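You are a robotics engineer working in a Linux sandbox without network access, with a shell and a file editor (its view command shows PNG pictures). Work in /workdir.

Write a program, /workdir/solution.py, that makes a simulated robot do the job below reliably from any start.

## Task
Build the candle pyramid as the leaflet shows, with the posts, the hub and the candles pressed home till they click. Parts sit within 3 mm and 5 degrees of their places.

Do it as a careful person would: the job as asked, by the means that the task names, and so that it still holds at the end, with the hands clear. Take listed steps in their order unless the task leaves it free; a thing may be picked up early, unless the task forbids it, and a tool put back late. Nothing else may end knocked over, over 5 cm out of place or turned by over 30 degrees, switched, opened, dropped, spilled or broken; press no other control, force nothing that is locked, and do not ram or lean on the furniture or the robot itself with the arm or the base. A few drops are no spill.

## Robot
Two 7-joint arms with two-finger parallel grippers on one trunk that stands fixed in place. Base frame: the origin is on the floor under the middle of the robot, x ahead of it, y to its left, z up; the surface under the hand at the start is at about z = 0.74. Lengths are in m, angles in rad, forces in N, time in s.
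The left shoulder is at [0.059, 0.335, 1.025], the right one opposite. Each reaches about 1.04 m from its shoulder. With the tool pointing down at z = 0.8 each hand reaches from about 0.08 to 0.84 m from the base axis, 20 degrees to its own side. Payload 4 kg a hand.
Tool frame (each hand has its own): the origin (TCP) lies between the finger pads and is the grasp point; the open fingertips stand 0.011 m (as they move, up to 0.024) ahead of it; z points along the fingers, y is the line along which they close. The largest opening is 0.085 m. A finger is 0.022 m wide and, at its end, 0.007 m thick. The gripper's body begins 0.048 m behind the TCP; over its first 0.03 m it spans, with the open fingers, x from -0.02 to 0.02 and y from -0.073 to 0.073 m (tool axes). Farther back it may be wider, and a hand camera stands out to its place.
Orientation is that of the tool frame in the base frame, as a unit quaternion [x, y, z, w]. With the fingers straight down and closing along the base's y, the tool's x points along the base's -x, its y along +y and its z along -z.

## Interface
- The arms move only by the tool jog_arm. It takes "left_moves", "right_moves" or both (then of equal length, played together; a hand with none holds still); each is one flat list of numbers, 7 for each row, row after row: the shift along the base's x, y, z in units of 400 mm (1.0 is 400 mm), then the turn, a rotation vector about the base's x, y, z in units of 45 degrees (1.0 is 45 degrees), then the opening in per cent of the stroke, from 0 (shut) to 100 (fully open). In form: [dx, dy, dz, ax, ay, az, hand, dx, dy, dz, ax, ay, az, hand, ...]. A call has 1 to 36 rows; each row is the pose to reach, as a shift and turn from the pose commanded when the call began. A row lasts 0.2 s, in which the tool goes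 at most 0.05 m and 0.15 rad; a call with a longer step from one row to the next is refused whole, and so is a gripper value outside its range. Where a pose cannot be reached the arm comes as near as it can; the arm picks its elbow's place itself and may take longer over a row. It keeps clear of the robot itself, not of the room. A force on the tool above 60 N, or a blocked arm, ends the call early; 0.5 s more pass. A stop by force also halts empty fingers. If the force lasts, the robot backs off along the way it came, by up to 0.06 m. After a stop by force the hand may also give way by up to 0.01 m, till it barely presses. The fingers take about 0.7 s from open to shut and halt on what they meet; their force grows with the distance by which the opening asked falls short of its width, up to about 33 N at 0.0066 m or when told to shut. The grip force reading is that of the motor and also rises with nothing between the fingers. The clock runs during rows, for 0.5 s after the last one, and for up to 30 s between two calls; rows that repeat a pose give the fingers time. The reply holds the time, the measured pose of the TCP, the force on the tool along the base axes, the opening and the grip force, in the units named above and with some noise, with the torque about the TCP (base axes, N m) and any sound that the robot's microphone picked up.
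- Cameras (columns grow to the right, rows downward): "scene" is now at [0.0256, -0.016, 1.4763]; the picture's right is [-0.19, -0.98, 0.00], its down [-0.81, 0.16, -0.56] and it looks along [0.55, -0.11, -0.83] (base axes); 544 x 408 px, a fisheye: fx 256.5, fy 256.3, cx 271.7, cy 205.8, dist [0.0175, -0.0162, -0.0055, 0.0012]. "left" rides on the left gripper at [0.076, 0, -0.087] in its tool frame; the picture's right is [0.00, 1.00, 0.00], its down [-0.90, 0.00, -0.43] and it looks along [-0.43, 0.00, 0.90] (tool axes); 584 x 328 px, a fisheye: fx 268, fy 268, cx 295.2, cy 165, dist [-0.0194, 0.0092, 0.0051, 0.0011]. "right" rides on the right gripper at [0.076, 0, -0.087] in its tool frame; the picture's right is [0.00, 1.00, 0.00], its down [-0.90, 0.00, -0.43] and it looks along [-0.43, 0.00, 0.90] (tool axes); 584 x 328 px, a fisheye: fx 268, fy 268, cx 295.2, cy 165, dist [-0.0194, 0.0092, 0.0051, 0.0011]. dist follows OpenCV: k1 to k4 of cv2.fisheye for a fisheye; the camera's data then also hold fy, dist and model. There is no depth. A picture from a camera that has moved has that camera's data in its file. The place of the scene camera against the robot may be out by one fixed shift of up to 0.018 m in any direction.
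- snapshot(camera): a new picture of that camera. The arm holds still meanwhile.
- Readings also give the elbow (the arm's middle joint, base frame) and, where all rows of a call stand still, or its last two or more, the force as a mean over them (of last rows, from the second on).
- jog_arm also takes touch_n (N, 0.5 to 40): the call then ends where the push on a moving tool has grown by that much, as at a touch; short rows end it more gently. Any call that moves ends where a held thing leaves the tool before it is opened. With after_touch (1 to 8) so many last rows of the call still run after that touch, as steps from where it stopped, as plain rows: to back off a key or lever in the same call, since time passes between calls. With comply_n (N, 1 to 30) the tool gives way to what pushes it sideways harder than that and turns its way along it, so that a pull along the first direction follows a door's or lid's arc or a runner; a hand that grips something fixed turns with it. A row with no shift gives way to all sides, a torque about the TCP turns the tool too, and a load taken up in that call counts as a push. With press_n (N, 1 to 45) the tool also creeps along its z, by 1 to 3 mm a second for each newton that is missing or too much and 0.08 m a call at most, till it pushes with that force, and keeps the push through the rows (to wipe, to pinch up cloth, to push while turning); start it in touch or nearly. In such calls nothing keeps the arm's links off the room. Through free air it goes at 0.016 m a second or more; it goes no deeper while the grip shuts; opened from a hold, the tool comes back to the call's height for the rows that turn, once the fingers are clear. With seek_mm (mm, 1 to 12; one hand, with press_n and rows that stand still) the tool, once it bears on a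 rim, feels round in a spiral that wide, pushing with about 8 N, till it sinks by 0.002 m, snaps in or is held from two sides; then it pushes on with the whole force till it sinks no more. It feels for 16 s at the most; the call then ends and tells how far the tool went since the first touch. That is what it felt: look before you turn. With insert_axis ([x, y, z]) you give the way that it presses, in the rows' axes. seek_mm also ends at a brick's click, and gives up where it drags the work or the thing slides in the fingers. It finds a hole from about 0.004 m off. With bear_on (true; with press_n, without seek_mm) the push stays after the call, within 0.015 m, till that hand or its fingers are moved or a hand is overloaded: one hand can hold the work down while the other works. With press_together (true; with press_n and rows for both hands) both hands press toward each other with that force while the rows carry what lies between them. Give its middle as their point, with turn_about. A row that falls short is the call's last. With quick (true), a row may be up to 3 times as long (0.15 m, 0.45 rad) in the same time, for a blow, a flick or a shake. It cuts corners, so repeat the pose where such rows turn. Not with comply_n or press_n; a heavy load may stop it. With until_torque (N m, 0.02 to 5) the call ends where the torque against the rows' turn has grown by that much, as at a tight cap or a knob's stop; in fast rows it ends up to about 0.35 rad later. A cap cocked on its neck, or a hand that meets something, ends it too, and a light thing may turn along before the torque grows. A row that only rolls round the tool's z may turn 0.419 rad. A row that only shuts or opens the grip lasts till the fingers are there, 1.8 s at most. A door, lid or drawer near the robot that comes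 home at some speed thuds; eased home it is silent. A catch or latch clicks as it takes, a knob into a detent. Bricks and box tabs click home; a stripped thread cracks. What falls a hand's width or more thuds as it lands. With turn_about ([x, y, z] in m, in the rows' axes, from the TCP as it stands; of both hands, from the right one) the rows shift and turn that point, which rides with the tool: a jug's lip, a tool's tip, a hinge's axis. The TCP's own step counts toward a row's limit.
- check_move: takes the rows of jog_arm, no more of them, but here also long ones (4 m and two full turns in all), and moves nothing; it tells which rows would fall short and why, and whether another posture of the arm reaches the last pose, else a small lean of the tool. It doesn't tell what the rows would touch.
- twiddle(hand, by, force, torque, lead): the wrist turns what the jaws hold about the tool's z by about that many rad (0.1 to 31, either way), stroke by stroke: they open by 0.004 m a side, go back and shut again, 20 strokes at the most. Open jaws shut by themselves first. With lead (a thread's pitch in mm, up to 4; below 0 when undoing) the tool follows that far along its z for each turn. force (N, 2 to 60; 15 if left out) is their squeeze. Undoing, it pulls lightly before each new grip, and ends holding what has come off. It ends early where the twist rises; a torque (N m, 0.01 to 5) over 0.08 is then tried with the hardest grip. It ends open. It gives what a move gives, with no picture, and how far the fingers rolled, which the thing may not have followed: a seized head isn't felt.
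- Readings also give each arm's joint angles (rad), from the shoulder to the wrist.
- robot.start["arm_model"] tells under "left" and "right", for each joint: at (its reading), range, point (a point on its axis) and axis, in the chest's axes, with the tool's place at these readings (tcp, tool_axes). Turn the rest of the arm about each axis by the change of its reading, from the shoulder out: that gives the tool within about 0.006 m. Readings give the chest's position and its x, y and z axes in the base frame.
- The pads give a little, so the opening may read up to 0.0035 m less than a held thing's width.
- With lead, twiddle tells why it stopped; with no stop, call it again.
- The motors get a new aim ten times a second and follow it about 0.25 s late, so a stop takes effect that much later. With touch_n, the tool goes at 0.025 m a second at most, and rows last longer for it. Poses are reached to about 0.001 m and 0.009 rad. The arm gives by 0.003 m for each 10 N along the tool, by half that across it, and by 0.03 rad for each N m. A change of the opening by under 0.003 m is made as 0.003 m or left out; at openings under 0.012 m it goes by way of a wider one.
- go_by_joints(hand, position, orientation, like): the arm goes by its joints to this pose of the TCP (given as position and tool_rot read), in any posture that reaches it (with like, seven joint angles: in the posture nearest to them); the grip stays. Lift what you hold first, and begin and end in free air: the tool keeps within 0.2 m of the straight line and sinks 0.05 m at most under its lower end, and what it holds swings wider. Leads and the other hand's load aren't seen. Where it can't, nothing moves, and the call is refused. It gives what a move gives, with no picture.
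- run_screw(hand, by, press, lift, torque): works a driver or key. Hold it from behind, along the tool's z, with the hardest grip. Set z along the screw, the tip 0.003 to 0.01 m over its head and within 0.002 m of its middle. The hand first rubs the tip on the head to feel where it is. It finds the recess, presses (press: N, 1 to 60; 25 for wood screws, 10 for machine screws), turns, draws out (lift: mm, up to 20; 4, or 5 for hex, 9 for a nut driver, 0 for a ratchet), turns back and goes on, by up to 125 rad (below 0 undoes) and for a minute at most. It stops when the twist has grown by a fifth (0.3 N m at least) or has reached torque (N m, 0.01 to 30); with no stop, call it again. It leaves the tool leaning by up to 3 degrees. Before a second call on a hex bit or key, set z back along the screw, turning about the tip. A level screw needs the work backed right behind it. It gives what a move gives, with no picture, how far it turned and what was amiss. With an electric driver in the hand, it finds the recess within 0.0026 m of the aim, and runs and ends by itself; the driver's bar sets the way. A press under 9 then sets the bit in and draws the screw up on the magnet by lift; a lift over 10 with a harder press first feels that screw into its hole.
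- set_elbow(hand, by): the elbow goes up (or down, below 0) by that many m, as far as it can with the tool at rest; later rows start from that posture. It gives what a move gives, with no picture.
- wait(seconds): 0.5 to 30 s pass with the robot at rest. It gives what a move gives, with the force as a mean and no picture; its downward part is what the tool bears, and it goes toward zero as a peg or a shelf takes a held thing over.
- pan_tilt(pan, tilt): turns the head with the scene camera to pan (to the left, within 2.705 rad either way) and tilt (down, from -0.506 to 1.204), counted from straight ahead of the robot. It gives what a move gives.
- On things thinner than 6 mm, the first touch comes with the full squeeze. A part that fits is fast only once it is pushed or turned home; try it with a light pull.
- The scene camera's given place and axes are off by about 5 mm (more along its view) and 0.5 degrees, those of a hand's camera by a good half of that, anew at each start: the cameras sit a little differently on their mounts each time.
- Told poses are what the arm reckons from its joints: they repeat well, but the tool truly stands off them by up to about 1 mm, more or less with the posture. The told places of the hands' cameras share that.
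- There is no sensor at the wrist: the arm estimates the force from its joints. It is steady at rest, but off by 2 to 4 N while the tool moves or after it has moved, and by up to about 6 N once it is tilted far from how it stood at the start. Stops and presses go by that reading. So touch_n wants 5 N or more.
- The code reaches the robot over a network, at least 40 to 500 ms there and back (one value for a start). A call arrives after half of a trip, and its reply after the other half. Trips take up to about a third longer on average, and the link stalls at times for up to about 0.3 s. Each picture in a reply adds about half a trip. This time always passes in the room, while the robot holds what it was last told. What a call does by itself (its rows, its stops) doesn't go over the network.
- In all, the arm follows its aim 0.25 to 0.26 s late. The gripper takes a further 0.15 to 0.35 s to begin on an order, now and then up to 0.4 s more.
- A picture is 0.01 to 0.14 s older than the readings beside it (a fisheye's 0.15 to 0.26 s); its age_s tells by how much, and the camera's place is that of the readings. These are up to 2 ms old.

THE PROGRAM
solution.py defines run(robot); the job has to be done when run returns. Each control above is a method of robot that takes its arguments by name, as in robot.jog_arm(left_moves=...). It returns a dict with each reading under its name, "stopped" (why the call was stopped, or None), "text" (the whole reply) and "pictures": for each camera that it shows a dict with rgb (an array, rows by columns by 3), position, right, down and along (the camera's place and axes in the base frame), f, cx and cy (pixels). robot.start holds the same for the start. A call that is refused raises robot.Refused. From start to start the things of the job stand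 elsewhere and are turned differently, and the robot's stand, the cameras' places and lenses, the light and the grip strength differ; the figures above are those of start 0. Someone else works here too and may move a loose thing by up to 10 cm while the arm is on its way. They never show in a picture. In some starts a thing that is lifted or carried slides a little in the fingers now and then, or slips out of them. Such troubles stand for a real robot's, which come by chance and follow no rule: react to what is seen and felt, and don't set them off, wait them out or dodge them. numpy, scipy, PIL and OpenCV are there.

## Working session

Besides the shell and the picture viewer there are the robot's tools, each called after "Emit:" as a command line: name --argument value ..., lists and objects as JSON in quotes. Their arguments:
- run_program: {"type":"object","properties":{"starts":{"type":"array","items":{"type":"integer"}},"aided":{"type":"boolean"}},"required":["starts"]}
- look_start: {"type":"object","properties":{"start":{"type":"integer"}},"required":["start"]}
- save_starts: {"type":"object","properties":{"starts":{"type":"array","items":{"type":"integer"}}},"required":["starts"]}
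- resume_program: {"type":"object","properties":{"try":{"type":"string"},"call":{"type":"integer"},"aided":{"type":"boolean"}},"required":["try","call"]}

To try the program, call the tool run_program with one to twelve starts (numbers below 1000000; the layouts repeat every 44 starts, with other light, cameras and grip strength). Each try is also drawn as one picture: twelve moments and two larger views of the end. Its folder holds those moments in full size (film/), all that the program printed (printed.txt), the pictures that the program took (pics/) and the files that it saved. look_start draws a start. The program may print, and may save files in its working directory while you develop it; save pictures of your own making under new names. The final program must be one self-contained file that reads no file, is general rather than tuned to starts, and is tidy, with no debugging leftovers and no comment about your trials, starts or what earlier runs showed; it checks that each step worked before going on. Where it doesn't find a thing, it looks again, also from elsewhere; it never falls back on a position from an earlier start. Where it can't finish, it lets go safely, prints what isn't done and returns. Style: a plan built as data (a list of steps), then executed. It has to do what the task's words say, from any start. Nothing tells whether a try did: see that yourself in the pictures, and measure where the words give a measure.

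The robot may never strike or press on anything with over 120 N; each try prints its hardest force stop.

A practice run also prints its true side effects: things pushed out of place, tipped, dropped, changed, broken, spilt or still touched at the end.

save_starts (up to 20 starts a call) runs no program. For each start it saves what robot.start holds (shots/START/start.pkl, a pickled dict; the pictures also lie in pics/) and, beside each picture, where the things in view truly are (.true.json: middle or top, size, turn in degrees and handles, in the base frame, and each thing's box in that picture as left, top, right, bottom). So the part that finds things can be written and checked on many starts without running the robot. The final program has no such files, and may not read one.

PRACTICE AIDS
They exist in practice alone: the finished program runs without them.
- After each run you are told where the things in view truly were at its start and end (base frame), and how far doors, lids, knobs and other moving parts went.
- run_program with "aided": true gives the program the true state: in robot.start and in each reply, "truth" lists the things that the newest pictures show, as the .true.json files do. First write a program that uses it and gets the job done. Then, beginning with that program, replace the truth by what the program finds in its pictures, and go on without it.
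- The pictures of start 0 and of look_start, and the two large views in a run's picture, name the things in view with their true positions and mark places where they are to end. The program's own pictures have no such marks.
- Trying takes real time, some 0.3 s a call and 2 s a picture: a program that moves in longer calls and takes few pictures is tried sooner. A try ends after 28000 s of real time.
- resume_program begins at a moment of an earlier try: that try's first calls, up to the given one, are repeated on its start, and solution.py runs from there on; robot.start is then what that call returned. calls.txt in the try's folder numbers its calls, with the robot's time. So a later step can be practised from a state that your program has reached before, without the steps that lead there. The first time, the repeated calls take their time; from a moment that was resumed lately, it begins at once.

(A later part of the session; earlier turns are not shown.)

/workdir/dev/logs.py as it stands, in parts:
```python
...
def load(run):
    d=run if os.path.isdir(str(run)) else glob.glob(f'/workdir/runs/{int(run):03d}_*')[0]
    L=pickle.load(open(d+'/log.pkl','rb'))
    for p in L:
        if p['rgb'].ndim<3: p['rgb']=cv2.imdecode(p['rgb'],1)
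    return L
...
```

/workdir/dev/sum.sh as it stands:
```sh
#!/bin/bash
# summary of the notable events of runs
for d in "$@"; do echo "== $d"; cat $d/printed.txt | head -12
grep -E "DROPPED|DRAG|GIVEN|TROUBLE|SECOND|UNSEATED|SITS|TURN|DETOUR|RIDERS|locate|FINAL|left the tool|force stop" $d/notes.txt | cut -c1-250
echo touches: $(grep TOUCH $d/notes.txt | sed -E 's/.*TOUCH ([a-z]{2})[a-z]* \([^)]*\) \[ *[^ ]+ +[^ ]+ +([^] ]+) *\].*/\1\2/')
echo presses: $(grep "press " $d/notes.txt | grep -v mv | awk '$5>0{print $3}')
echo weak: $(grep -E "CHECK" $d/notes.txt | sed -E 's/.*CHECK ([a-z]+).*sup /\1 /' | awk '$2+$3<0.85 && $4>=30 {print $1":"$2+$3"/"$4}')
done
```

```bash
cd /workdir; sed -n 232,290p runs/024_start27/notes.txt | cut -c1-260; python3 - <<'E'
import pickle
s=pickle.load(open('/workdir/shots/0/start.pkl','rb'))
for j in s['arm_model']['right']['joints'] if 'joints' in s['arm_model']['right'] else s['arm_model']['right']: print(j)
E
```

```text
[549|444|77]    mv r 8 [649.7  -6.6 869.4] err [-0.6  0.2 -0.5][-0.  -0.2  0.1] w 28.50 F [ 3.9 -1.1 -0.2] q [ 0.7  0.9 -0.2  1.4  1.1  0.9  1.3]  
[549|445|78] track spindle [-0.2  0.3  0.4][ 2.9 -1.1  2.5] sup 0.81 0.48 623
[549|445|78] CHECK tree [-0.3  0.6 -0.3][ 0.1 -0.1  0. ] sup 0.83 0.64 211
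[549|445|78] TRUTH tree [-0.2 -0.2 -0.4] yaw -68.00 89 tilt 3 3.02
[549|445|78] PLAN snowman
[549|448|80] TURN 8.43 spindle right -90.00 of -90.00
[558|452|81]    mv r 24 [642.  -44.1 876.7] err [ 0.3 -0.6  0.1][ 0.2 -0.4 -0.1] w 35.50 F [ 1.   0.6 -1.2] q [ 0.6  0.7  0.   1.5  0.4  0.5 -0.3]  
[564|455|81]    mv r 24 [632.8 -83.4 884.7] err [-0.3  0.3  0.3][ 0.2 -0.   0. ] w 35.50 F [-0.3  0.7  1. ] q [ 0.4  0.7  0.2  1.6 -0.7  0.7 -1.8]  
[566|457|81]    mv r 10 [697.1 -57.  885. ] err [0.2 0.5 0.3][ 0.  -0.1  0.2] w 35.50 F [-0.1  1.5  1.8] q [-0.5  1.2 -1.1  1.7 -1.1 -0.  -0.8]  
[566|458|81] host spindle [-0.   0.3 -0.4][-0.2  0.1 -0.2] sup 0.77 0.49 375
[568|458|81]    mv r 3 [704.4 -45.6 877.2] err [ 0.3 -0.2 -0.2][ 0.2 -0.2 -0.1] w 35.50 F [-0.6  1.   1.8] q [-0.5  1.3 -1.1  1.6 -1.1 -0.1 -0.8]  
[570|459|81]    mv r 10 [722.7 -16.1 858.2] err [-0.5 -0.3 -0.2][-0.1  0.  -0. ] w 35.50 F [ 0.  -0.1  1.1] q [-0.4  1.3 -1.1  1.6 -1.1 -0.1 -0.8] {'touch_n': 9} 
[572|461|81]    mv r 2 [722.8 -16.1 858.3] err [0.1 0.  0.1][0. 0. 0.] w 12.70 F [ 0.2 -0.1  1. ] q [-0.4  1.3 -1.1  1.6 -1.1 -0.1 -0.8]  
[572|461|81] closed spindle 12.70 of 13.00
[578|466|81]    mv r 24 [719.   -3.9 858. ] err [ 0.3 -0.2 -0.3][0.1 0.1 0.2] w 12.70 F [ 4.2 -0.4  1.9] q [ 0.3  1.7 -1.6  1.4 -0.4 -1.9 -1.8]  
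[579|469|81]    mv r 6 [719.5  -1.6 858.4] err [-0.2 -0.1  0.1][ 0.1  0.  -0.4] w 12.70 F [ 5.3 -3.8 -0.8] q [ 0.4  1.7 -1.6  1.1 -0.4 -1.9 -1.8]  
[581|470|81]    mv r 2 [719.6  -0.8 858.3] err [ 0.1  0.8 -0.1][0. 0. 0.] w 35.50 F [ 3.1 -2.7  0.3] q [ 0.4  1.7 -1.6  1.1 -0.4 -1.9 -1.8]  
[582|470|81]    mv r 5 [689.   17.7 877.5] err [-0.2  0.3  0.6][0. 0. 0.] w 35.50 F [ 3.5 -2.6 -1.1] q [ 0.5  1.6 -1.6  1.1 -0.5 -2.  -1.8]  
[582|472|81] elbow 0.20 0.01
[592|475|81]    mv r 24 [689.  -56.5 902.1] err [ 0.4 -0.1 -0.7][ 0.2 -0.1 -0. ] w 35.50 F [-0.5  0.1  0.2] q [-0.2  1.1 -1.3  1.2 -2.2 -1.  -0.1]  
[594|476|81]    mv r 12 [716.9 -75.5 914.1] err [-0.2 -0.3 -0.4][-0.3 -0.2 -0.2] w 35.50 F [-1.6  2.1  0.8] q [-0.3  1.4 -1.5  1.  -2.2 -1.1  0.8]  
[600|480|81]    mv r 24 [654.7 -62.5 914.6] err [-0.4  0.2  0.3][ 0.  -0.2 -0.1] w 35.50 F [ 1.  -0.7  0.8] q [-0.3  1.2 -1.6  1.5 -1.7 -1.1  2.2]  
[603|482|81]    mv r 24 [656.9 -41.5 914.4] err [ -2.1 -24.9  -0.1][ 48.2  18.2 -59.7] w 35.50 F [-0.1 -0.9  0.8] q [-0.2  1.2 -1.5  1.5 -1.5 -1.1  3.1]   right hand out of reach, approached as far as the arm can: row 12 (row 12: joint 7 at its end (1 is at th
[603|482|81] TROUBLE the right hand did not get there (out of reach)
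[606|483|81]    mv r 23 [ 492.7 -279.1 1015.6] err [132.7 280.9 -84.4][0.  0.2 0. ] w 35.50 F [ 0.6  0.8 -0.1] q [-0.6  1.5 -2.5  2.1 -1.6 -2.   3.1]   right hand out of reach, approached as far as the arm can: row 11 (row 11: joint 6, 7 at its end (1 is at th
[606|484|81] elbow 0.38 0.38
[609|484|81]    mv r 24 [ 492.7 -276.5 1015.7] err [-128.6 -269.3   45.3][ 55.8   9.6 -90.2] w 35.50 F [ 1.2  1.  -0.5] q [-0.6  1.5 -2.5  2.1 -1.6 -2.   3.1]   right hand out of reach, approached as far as the arm can: row 3 (row 3: joint 6, 7 at its end (1 i
[609|484|81] TROUBLE the right hand did not get there (out of reach)
[610|485|81]    mv r 15 [ 486.7 -285.9 1018.8] err [126.7 274.1 -81.2][ 0.  -0.1 -0.3] w 35.50 F [0.8 0.6 0.4] q [-0.6  1.5 -2.5  2.1 -1.6 -2.   3.1]   right hand out of reach, approached as far as the arm can: row 3 (row 3: joint 6, 7 at its end (1 is at the 
[610|486|81] elbow 0.37 0.37
[612|487|81]    mv r 24 [ 486.6 -283.8 1017.8] err [-134.7 -276.6   47.4][ 55.5   9.5 -90. ] w 35.50 F [ 1.2 -0.4 -0.7] q [-0.6  1.5 -2.5  2.1 -1.6 -2.   3.1]   right hand out of reach, approached as far as the arm can: row 3 (row 3: joint 6, 7 at its end (1 i
[612|487|81] TROUBLE the right hand did not get there (out of reach)
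[613|487|82]    mv r 14 [ 480.4 -292.5 1020.3] err [120.4 267.5 -79.7][-0.3 -0.6 -0.5] w 35.50 F [0.3 0.1 1.1] q [-0.6  1.4 -2.5  2.1 -1.7 -2.   3.1]   right hand out of reach, approached as far as the arm can: row 3 (row 3: joint 6, 7 at its end (1 is at the 
[613|488|82] elbow 0.37 0.37
[616|488|82]    mv r 24 [ 480.4 -290.  1019.7] err [-140.9 -282.8   49.3][ 55.6   9.  -89.7] w 35.50 F [ 0.6 -0.2  0.8] q [-0.6  1.5 -2.5  2.1 -1.7 -2.   3.1]   right hand out of reach, approached as far as the arm can: row 3 (row 3: joint 6, 7 at its end (1 i
[616|488|82] TROUBLE the right hand did not get there (out of reach)
[617|489|82]    mv r 14 [ 475.9 -297.8 1021.9] err [115.9 262.2 -78.1][-0.2  0.  -0.3] w 35.50 F [1.2 0.  0.1] q [-0.7  1.4 -2.5  2.1 -1.7 -2.   3.1]   right hand out of reach, approached as far as the arm can: row 3 (row 3: joint 6, 7 at its end (1 is at the 
[617|490|82] elbow 0.36 0.36
[619|490|82]    mv r 24 [ 475.5 -295.2 1021.5] err [-145.8 -288.    51.1][ 55.7   8.4 -89.4] w 35.50 F [ 0.8 -0.3  0.8] q [-0.6  1.4 -2.5  2.1 -1.7 -2.   3.1]   right hand out of reach, approached as far as the arm can: row 3 (row 3: joint 6, 7 at its end (1 i
[619|490|82] TROUBLE the right hand did not get there (out of reach)
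[620|491|82]    mv r 14 [ 468.9 -304.5 1024.9] err [108.9 255.5 -75.1][-0.5  0.  -0.5] w 35.50 F [ 0.3 -0.2 -0.2] q [-0.7  1.4 -2.5  2.1 -1.7 -2.   3.1]   right hand out of reach, approached as far as the arm can: row 3 (row 3: joint 6, 7 at its end (1 is at t
[620|491|82] elbow 0.36 0.36
[622|492|82]    mv r 24 [ 469.7 -302.3 1024.6] err [-151.6 -295.1   54.2][ 55.2   8.2 -89.4] w 35.50 F [ 0.9 -1.1 -0.2] q [-0.7  1.4 -2.5  2.1 -1.7 -2.   3.1]   right hand out of reach, approached as far as the arm can: row 3 (row 3: joint 6, 7 at its end (1 i
[622|492|82] TROUBLE the right hand did not get there (out of reach)
[624|493|82]    mv r 14 [ 463.  -311.1 1026.9] err [103.  248.9 -73.1][-0.3 -0.4 -0.4] w 35.50 F [ 1.5 -1.3  0.4] q [-0.7  1.4 -2.5  2.1 -1.7 -2.   3.1]   right hand out of reach, approached as far as the arm can: row 3 (row 3: joint 6, 7 at its end (1 is at t
[624|493|82] elbow 0.35 0.35
[626|494|82]    mv r 24 [ 463.2 -308.3 1026.4] err [-158.1 -301.1   56. ][ 54.9   7.4 -89.2] w 35.50 F [ 1.4 -1.7  1.4] q [-0.7  1.4 -2.5  2.1 -1.7 -2.   3.1]   right hand out of reach, approached as far as the arm can: row 3 (row 3: joint 6, 7 at its end (1 i
[626|494|82] TROUBLE the right hand did not get there (out of reach)
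[627|495|82]    mv r 14 [ 457.  -317.1 1028.3] err [ 97.  242.9 -71.7][ 0.  -0.  -0.4] w 35.50 F [2.7 0.1 1.3] q [-0.7  1.4 -2.6  2.1 -1.8 -2.   3.1]   right hand out of reach, approached as far as the arm can: row 3 (row 3: joint 6, 7 at its end (1 is at the 
[627|495|82] elbow 0.35 0.35
[629|496|82]    mv r 24 [ 456.8 -314.8 1028.3] err [-164.5 -307.6   57.9][ 54.7   6.7 -88.9] w 35.50 F [1.  0.7 0.9] q [-0.7  1.4 -2.5  2.1 -1.8 -2.   3.1]   right hand out of reach, approached as far as the arm can: row 3 (row 3: joint 6, 7 at its end (1 is a
[629|496|82] TROUBLE the right hand did not get there (out of reach)
[630|497|82]    mv r 13 [ 452.3 -322.1 1030.7] err [ 92.3 237.9 -69.3][ 0.1 -0.1 -0.5] w 35.50 F [ 1.9  1.  -0.1] q [-0.7  1.4 -2.6  2.1 -1.8 -2.   3.1]   right hand out of reach, approached as far as the arm can: row 3 (row 3: joint 6, 7 at its end (1 is at t
[632|497|82]    mv r 17 [ 451.  -322.4 1030.3] err [ 91.  237.6 -69.7][ 21.5 -23.9 -41.1] w 35.50 F [ 1.7  1.6 -0.1] q [-0.7  1.4 -2.6  2.1 -1.8 -2.   3.1]   right hand out of reach, approached as far as the arm can: row 3 (row 3: joint 6, 7 at its end (1 is a
at
range
point
axis
slides
tcp
tool_axes
```

```bash
cd /workdir/dev; sed -n 1,99p src/25_parts.py; cat seats.py | head -30; cat sim2.py
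```

```text
# ---------------------------------------------------------------- the kit

POST_SEATS = [(68, 0), (-68, 0)]
CUP_SEATS = polar(78, np.array([54, 126, 234, 306]) * DEG)
RING_SEATS = polar(31, np.array([30, 150, 270]) * DEG)
VANE_RADIUS = 28
BASE_TOP = 24
STAGE_TOP = 26
HUB_TOP = 18.2
SWEEP = 0.117       # how far the vanes reach out over the base


def base_shape():
    shape = Shape(4).turned([(100, 0), (100, 16.5), (98.3, 20.5), (95.5, 23), (92, BASE_TOP)], BROWN)
    shape.step = 2
    shape.hole(circle(3.9), BASE_TOP)
    for at in POST_SEATS:
        shape.hole(circle(5.1, at), BASE_TOP)
    for at in CUP_SEATS:
        shape.turned([(14.5, BASE_TOP), (14.5, 26.5), (10.6, 26.5), (10.6, 37.5)], BRASS, at, under=False)
        shape.hole(circle(7.3, at), 37.5)
    return shape


def spindle_shape():
    shape = Shape().turned([(1.5, 0), (3.5, 3), (3.5, 20)], BRASS)
    shape.turned([(46.7, 20), (46.7, STAGE_TOP)], PALE)
    shape.turned([(6.5, STAGE_TOP), (6.5, 120), (3.8, 124.5)], PALE, under=False)
    shape.turned([(3.8, 124.5), (3.8, 190.5), (2.8, 191), (2.8, 198.5), (1, 203)], BRASS, under=False)
    for at in RING_SEATS:
        shape.turned([(13.8, STAGE_TOP), (13.8, 32)], PALE, at, under=False).hole(circle(10.7, at), 32, PALE)
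    return shape


def snowman_shape():
    shape = Shape().turned([(8.5, 0), (10, 2), (10, 8)], PALE)
    shape.ball(11.5, 17.7, WHITE).ball(9, 34.2, WHITE).ball(7, 47.4, WHITE, 55)
    shape.turned([(6.6, 41), (6.6, 44)], RED)
    return shape.turned([(8.3, 52.7), (8.3, 54.2), (4.9, 54.2), (4.9, 63)], BLACK)


def tree_shape():
    shape = Shape().turned([(8.5, 0), (10, 2), (10, 8)], PALE)
    tiers = [(12, 8.2), (5.7, 21.2), (10.4, 21.2), (5, 34), (8.2, 34), (4.3, 47), (6.2, 47), (0.5, 60.4)]
    return shape.turned(tiers, GREEN)


def post_shape():
    return Shape().turned([(3.5, 0), (5, 1.5), (5, 13), (10, 13), (10, 29), (6.8, 36), (9.4, 52), (7.2, 126.5),
                           (10, 132.5), (10, 148.2), (4, 148.2), (4, 161), (1.5, 165)], PALE)


def beam_shape():
    shape = Shape(3).prism(rectangle(-85, 85, -13, 13), 0, 12, BROWN)
    for at in POST_SEATS + [(0, 0)]:
        shape.hole(circle(4.6, at), 12)
    return shape


def candle_shape():
    return Shape().turned([(5.3, 0), (6.9, 2), (6.9, 65.3), (1.8, 74)], RED)


def hub_shape():
    shape = Shape().turned([(37.6, 0), (37.6, HUB_TOP)], BROWN)
    shape.turned([(7.6, HUB_TOP), (7.6, 33), (1, 36)], BRASS, under=False)
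    mouth = level(rectangle(VANE_RADIUS - 3.6, VANE_RADIUS + 3.6, -3.6, 3.6), 0)
    for k in range(6):
        shape.hole(carry(spin(k * 60 * DEG), mouth)[:, :2], HUB_TOP)
    return shape


def vane_shape():
    """Its origin is where the peg leaves the root block; the blade points along x."""
    shape = Shape(1.5).prism(rectangle(-5.8, 28, -5.9, 5.9), 0, 11.8, PALE)
    square = rectangle(-3.4, 3.4, -3.4, 3.4)
    shape.prism(square, -11.7, 0, PALE).prism(square, -13.7, -11.7, PALE, foot=square * 0.65)
    half = [(24.7, 9.3), (81.4, 20.5), (84.6, 19.1), (87.4, 16.3), (88.4, 12.8)]
    blade = np.array([(x, -y) for x, y in half] + half[::-1])
    return shape.prism(blade, -1, 1, PALE, frame((0, 0, 5.8), (30.3 * DEG, 0, 0)))


def pyramid_shape():
    """The room that the finished pyramid takes up, wherever its vanes stand."""
    shape = Shape().turned([(SWEEP / MM, 205), (SWEEP / MM, 233)], PALE)
    return shape.prism(rectangle(-85, 85, -13, 13), 0, 176, PALE).turned([(85, 0), (85, 100)], PALE)


def rack_shape(length, width, height=18):
    return Shape(3).prism(rectangle(-length / 2, length / 2, -width / 2, width / 2), 0, height, PALE)


def leaflet_shape():
    """A folded card; its origin is the middle of its front foot, and it leans back along x."""
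    sheet = rectangle(0, 1, -215, 215)
    shape = Shape(6).prism(sheet, 0, 308, WHITE, spin(28 * DEG, 1))
    return shape.prism(sheet, 0, 308, WHITE, frame((289, 0, 0), (0, -28 * DEG, 0)))


# cost of the seats alone, for base poses
from lib import *
class R0:
    start=pickle.load(open('/workdir/shots/0/start.pkl','rb'))
def sweep(x,y,yaw,only=None):
    s=Scene(R0); s.floor=TABLE_Z; base=Body('base',KINDS['base'].shape,frame((x,y,TABLE_Z))@spin(yaw*DEG)); s.bodies=[base]; out=[]
    for st in PLAN:
        host=s.named(st.host)[0]; hold=HOLDS[st.part]; room=Room(s.bodies,TABLE_Z); hov=st.entry+HOVER; best=(np.inf,)
        p0=host.pose
        for a in ((0,) if st.host=='base' or len(st.seats)==1 else np.arange(0,360,30)):
            host.pose=p0@spin(a*DEG); goals=goals_of(s,st); room=Room(s.bodies,TABLE_Z)
            if only and st.part not in only: best=(0,'-',0,goals[0],host.pose); break
            c,o=cheapest([(g.cost,(h,g)) for h in s.hands for g in hold.grips],lambda o:best_setting(room,o[0],[q@o[1].end for q in goals],o[1].width,hov)[0])
            if c<best[0]:
                P=best_setting(room,o[0],[q@o[1].end for q in goals],o[1].width,hov)[1]
                best=(c,o[0].side[0],np.degrees(np.arcsin(np.clip(o[1].pose[2,0],-1,1))),P@inverse(o[1].end),host.pose)
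            if best[0]<3: break
        if len(best)==1: host.pose=p0; best=(np.inf,'-',0,goals_of(s,st)[0],p0)
        host.pose=best[4]; b=Body(st.part,KINDS[st.part].shape,best[3]); b.ride_on(host); s.bodies.append(b)
        if not only or st.part in only: out.append(f"{st.part[:2]}{best[0]:.1f}{best[1]}{best[2]:.0f}")
    print(x,y,yaw,' '.join(out),flush=True)
if __name__=='__main__':
    for b in [(.734,-.007,-103),(.729,-.137,-96),(.698,-.037,175),(.7,.02,-5),(.677,-.159,-100),(.686,-.015,84),(.74,0,90),(.76,0,90),(.75,0,0),(.75,-.1,60),(.75,0,45)]: sweep(*b,only=sys.argv[1:])
# rehearse the recovery of one fallen part
from lib import *
import lib, sim, det, traceback
def examine(s,part,hand):
    M=sim.M; part.witnesses=[hand] if part.lost else part.witnesses+[hand]
    s.pictures(hand,part,3)
    if not M.fitting and part is M.last:
        K=KINDS[part.name]; P=part.pose; mid=part.middle
        if part.name=='vane':
            roll=np.degrees(np.arctan2(P[2,1],P[2,2])); r=(K.rests[0] if -42<roll<25 else K.rests[1] if -132<roll<=-42 else K.rests[2]).pose; yaw=heading(P)
        elif part.name in WAISTS and lean(P)>1: r=rest(0,*ON_SIDE[part.name]).pose; yaw=np.arctan2(P[1,2],P[0,2])
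        else: r=np.eye(4); yaw=heading(P)
        P=spin(yaw)@r; part.pose=shifted(P,np.append((mid-carry(P,part.shape.middle))[:2],TABLE_Z)); M.fitting=True
    part.lost=False
Scene.examine=examine
lib.detour=sim._d
def trial(n,name,seed,keep=False):
    g=np.random.default_rng(seed); B,tb,_=pickle.load(open(f'scenes/{n}.pkl','rb')); f=f'/tmp/d{os.getpid()}.pkl'; pickle.dump(([(a,b,None) for a,b in B],tb),open(f,'wb')); s=det.load(f); M=sim.M; M.fitting=True; M.last=None
    for h in s.hands: M.st[h.side+'_position']=h.home[:3,3]; M.st[h.side+'_tool_rot']=Rotation.from_matrix(h.home[:3,:3]).as_quat()
    idx=[i for i,st in enumerate(PLAN) if st.part==name]; i=idx[-1]
    for st in PLAN[:i]:
        loose=[p for p in s.named(st.part) if not p.carrier]; p=loose[g.integers(len(loose))]; G=goals_of(s,st); p.pose=G[g.integers(len(G))]; p.ride_on(s.named(st.host)[0]); p.clicked=st.clicks
    p=[p for p in s.named(name) if not p.carrier][0]; o=p.middle[:2]; K=KINDS[name]; tree=cKDTree(np.vstack([b.points() for b in s.without(p)])); tree2=cKDTree(np.vstack([b.points()[b.points()[:,2]<.79,:2] for b in s.without(p)]))
    ways=[w for w in K.falls if carry(w.pose,K.shape.skin)[:,2].min()<.005]
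    if name in WAISTS: ways=[rest(0,*ON_SIDE[name])]
    if name=='vane': ways=K.rests[:3]
    if name=='beam': ways=[rest(0,13,0,90)]
    if name=='hub': ways=[rest(0,33,155)]
    for k in range(3000):
        P=spin(g.uniform(0,6.28))@ways[g.integers(len(ways))].pose; c=o+unit(s.base.middle[:2]-o)*g.uniform(.03,.12)+g.normal(0,.04+k*2e-5,2)
        p.pose=shifted(P,np.append(c-carry(P,K.shape.middle)[:2],TABLE_Z))
        if tree2.query(p.points()[:,:2])[0].min()>.006 and inset(tb,c)>.04: break
    if SNUG:
        ax=p.pose[:3,2 if name in WAISTS else 0]; w=unit(np.cross(UP,ax)); best=None
        for sg in (1,-1):
            for d in np.arange(0,.15,.001):
                if tree.query(p.points()+w*sg*d)[0].min()<.0022:
                    if best is None or d<abs(best): best=sg*d
                    break
        if best is None: return
        p.pose=shifted(p.pose,w*best)
    p.lost=True; out=f'/tmp/s2_{os.getpid()}.txt'; DEV['out']=open(out,'w'); t0=time.time(); left=len(open_steps(s)); res='ok'; start=p.pose
    try: persist(s,lambda:next_step(s,left))
    except Trouble as t: res='FAIL '+str(t)
    DEV['out'].close(); L=[]
    for l in open(out):
        w=l.split()
        if w[1]=='PLAN': L.append(f"{float(w[3]):.0f}{w[4][0]}" if len(w)>3 else '-')
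        elif w[1] in('TURN','DETOUR'): L.append(w[1][0]+f"{float(w[2]):.0f}")
        elif w[1]=='DRAG': L.append('drag%.0f'%norm(np.array(l.rsplit('[',1)[1].strip(']\n').split(),float)))
        elif w[1]=='TROUBLE': L.append('['+' '.join(w[2:6])+']')
        elif w[1]=='UNREACHABLE' and L[-1:]!=['UNR']: L.append('UNR')
    print(n,name,seed,res,' '.join(L[:14]),np.round(carry(start,K.shape.middle)[:2],2),f'{time.time()-t0:.0f}s',flush=True)
    p.pose=start if res!='ok' and not keep else p.pose
    return s,p,res
SNUG=int(os.environ.get('SNUG',0))
SC=(0,1,3,4,5,11,14,15,16,17,18,19)
if __name__=='__main__':
    for name in sys.argv[1].split(','):
        for seed in range(int(sys.argv[2]),int(sys.argv[3])):
            try: trial(SC[seed%12],name,seed)
            except Exception: traceback.print_exc()
```

```bash
cd /workdir/dev; sed -n '/^class Body/,$p' src/20_shapes.py; cd ..; dev/sum.sh runs/024_start15 | cut -c1-220 | tail -40
```

```text
[2209|1758|292] RIDERS hub 5 [(4, -1), (4, -60), (3, 60), (3, 120), (3, -121), (3, -181)]
[2209|1758|292] UNSEATED vane
[2230|1782|303] DETOUR 9.42 left 16.70 [ 480.2 -216.3  753.5][-96.5  11.3 -31.4] [580.8 160.9 753. ][180.   11.  -29.5]
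[2272|1818|317] DETOUR 9.57 left 16.70 [ 480.1 -215.1  751.9][-96.4  10.4 -30.4] [580.8 160.9 753. ][180.   11.  -29.5]
[2325|1857|319] SECOND vane [0.3 0.2 0.8][-1.9 -0.5 -0. ] sup 0.59 0.36 109
[2363|1898|334] TURN 2.46 vane left -90.00 of -90.00
[2415|1938|339] RIDERS hub 4 [(3, 7), (2, 6), (1, -55), (3, -53), (2, 67), (1, 67), (1, -115), (1, 127), (2, -113), (1, 127), (2, -174), (1, -173)]
[2466|1975|346] DETOUR 16.53 left 11.80 [ 744.  -111.1  753.1][130.6 -21.1 139.7] [576.  180.3 755.7][-150.    0.  167.]
[2498|2008|364] DETOUR 16.38 left 11.80 [ 744.2 -108.9  753.7][130.8 -21.3 140. ] [576.  180.3 755.7][-150.    0.  167.]
[2569|2055|378] DRAG vane left [575.2 186.2 786.4][ -30.    0. -176.] [-5.2  3.   0. ]
[2612|2086|390] DETOUR 13.31 left 11.80 [572.9 178.9 751.9][-152.     0.2  165.4] [504.  139.7 752.8][ 30.   0. 167.]
[2672|2129|399] DETOUR 9.77 left 11.80 [503.8 139.6 752.3][ 30.2   0.3 166.4] [504.  139.7 752.8][ 30.   0. 167.]
[2725|2169|408] DETOUR 9.78 left 11.80 [504.6 140.6 752.5][ 30.5   0.5 166.2] [504.  139.7 752.8][ 30.   0. 167.]
[2777|2208|417] DETOUR 10.21 right 11.80 [505.1 140.2 752.2][ 30.2   0.2 166.2] [519.  124.4 752.8][ 60.   0. 167.]
[2812|2237|425] DETOUR 9.78 left 11.80 [506.1 139.4 752.4][ 30.7  -0.2 165.9] [504.  139.7 752.8][ 30.   0. 167.]
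[2874|2283|433] DETOUR 10.57 left 11.80 [504.1 140.1 752. ][ 30.    0.  166.3] [504.  139.7 752.8][ 30.   0. 167.]
[2925|2320|441] DETOUR 9.78 left 11.80 [504.2 140.1 752.6][ 30.4   0.5 166. ] [504.  139.7 752.8][ 30.   0. 167.]
[2975|2358|448] DETOUR 12.03 right 11.80 [503.9 140.  751.5][ 30.1   0.1 166.1] [539.6 118.7 752.8][ 90.   0. 167.]
[3009|2386|457] DETOUR 9.37 left 11.80 [504.7 139.3 752.4][ 30.2  -0.  166.3] [504.  139.7 752.8][ 30.   0. 167.]
[3072|2433|467] DETOUR 10.58 left 11.80 [503.9 138.9 752.1][ 30.2   0.3 165.9] [504.  139.7 752.8][ 30.   0. 167.]
[3126|2477|476] DETOUR 11.00 right 11.80 [503.3 140.1 752. ][ 30.3   0.1 165.7] [519.  124.4 752.8][ 60.   0. 167.]
[3162|2507|486] DETOUR 10.58 left 11.80 [504.5 139.4 751.9][ 30.6  -0.1 166. ] [504.  139.7 752.8][ 30.   0. 167.]
[3224|2554|494] DETOUR 10.24 right 11.80 [504.7 140.1 752.4][ 30.1   0.5 166. ] [519.  124.4 752.8][ 60.   0. 167.]
[3261|2586|503] DETOUR 9.78 left 11.80 [505.6 139.  752.6][ 30.4   0.1 165.6] [504.  139.7 752.8][ 30.   0. 167.]
[3323|2634|511] DETOUR 10.15 right 11.80 [505.2 139.2 752.1][ 31.    0.1 166.5] [519.  124.4 752.8][ 60.   0. 167.]
[3360|2663|521] DETOUR 9.79 left 11.80 [506.2 138.2 752.6][ 31.2   0.  165.5] [504.  139.7 752.8][ 30.   0. 167.]
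[3422|2708|529] DETOUR 10.58 left 11.80 [504.4 140.6 752.4][ 30.4   0.5 165.5] [504.  139.7 752.8][ 30.   0. 167.]
[3473|2750|538] DETOUR 10.57 left 11.80 [503.9 139.5 751.9][ 30.3   0.  166.4] [504.  139.7 752.8][ 30.   0. 167.]
[3525|2796|549] DETOUR 9.77 left 11.80 [503.7 140.3 752.4][ 30.4   0.3 166.3] [504.  139.7 752.8][ 30.   0. 167.]
[3584|2844|559] DETOUR 9.38 left 11.80 [504.2 139.7 753.2][ 30.2   0.6 165.2] [504.  139.7 752.8][ 30.   0. 167.]
[3633|2886|569] DETOUR 9.37 left 11.80 [503.8 140.9 752.2][ 30.2   0.1 167.1] [504.  139.7 752.8][ 30.   0. 167.]
[3686|2927|578] DETOUR 9.77 left 11.80 [503.8 141.3 752.5][ 29.4   0.3 166. ] [504.  139.7 752.8][ 30.   0. 167.]
[3739|2969|589] DETOUR 9.37 left 11.80 [503.8 139.6 752.6][ 30.    0.4 166.5] [504.  139.7 752.8][ 30.   0. 167.]
[3793|3010|598] DETOUR 11.89 left 11.80 [504.7 139.5 751.7][ 30.6  -0.1 165.7] [504.  139.7 752.8][ 30.   0. 167.]
[3844|3050|607] DETOUR 10.58 left 11.80 [503.7 139.7 752.3][ 30.3   0.3 165.9] [504.  139.7 752.8][ 30.   0. 167.]
[3895|3093|619] DETOUR 10.20 right 11.80 [504.3 140.1 752.3][ 30.4   0.2 166.1] [519.  124.4 752.8][ 60.   0. 167.]
[3936|3124|630] DETOUR 9.78 left 11.80 [505.4 139.  752.3][ 30.6  -0.1 166.2] [504.  139.7 752.8][ 30.   0. 167.]
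touches: sp12.8 sp13.2 sp14.4 sp-0.3 tr-0.8 tr-1. sn-4.6 po2.3 po-0. be38.4 be38.1 be-0.7 ca0.7 ca0.9 ca0.8 ca9.1 ca9.2 ca1.6 hu-1.7 va10.7 va-0.2 va0.2 va-1.8 va1.3 va3. va0.4
presses: 17 22 12 12 17 17 17
weak: vane:0.35/289 vane:0.35/289
```

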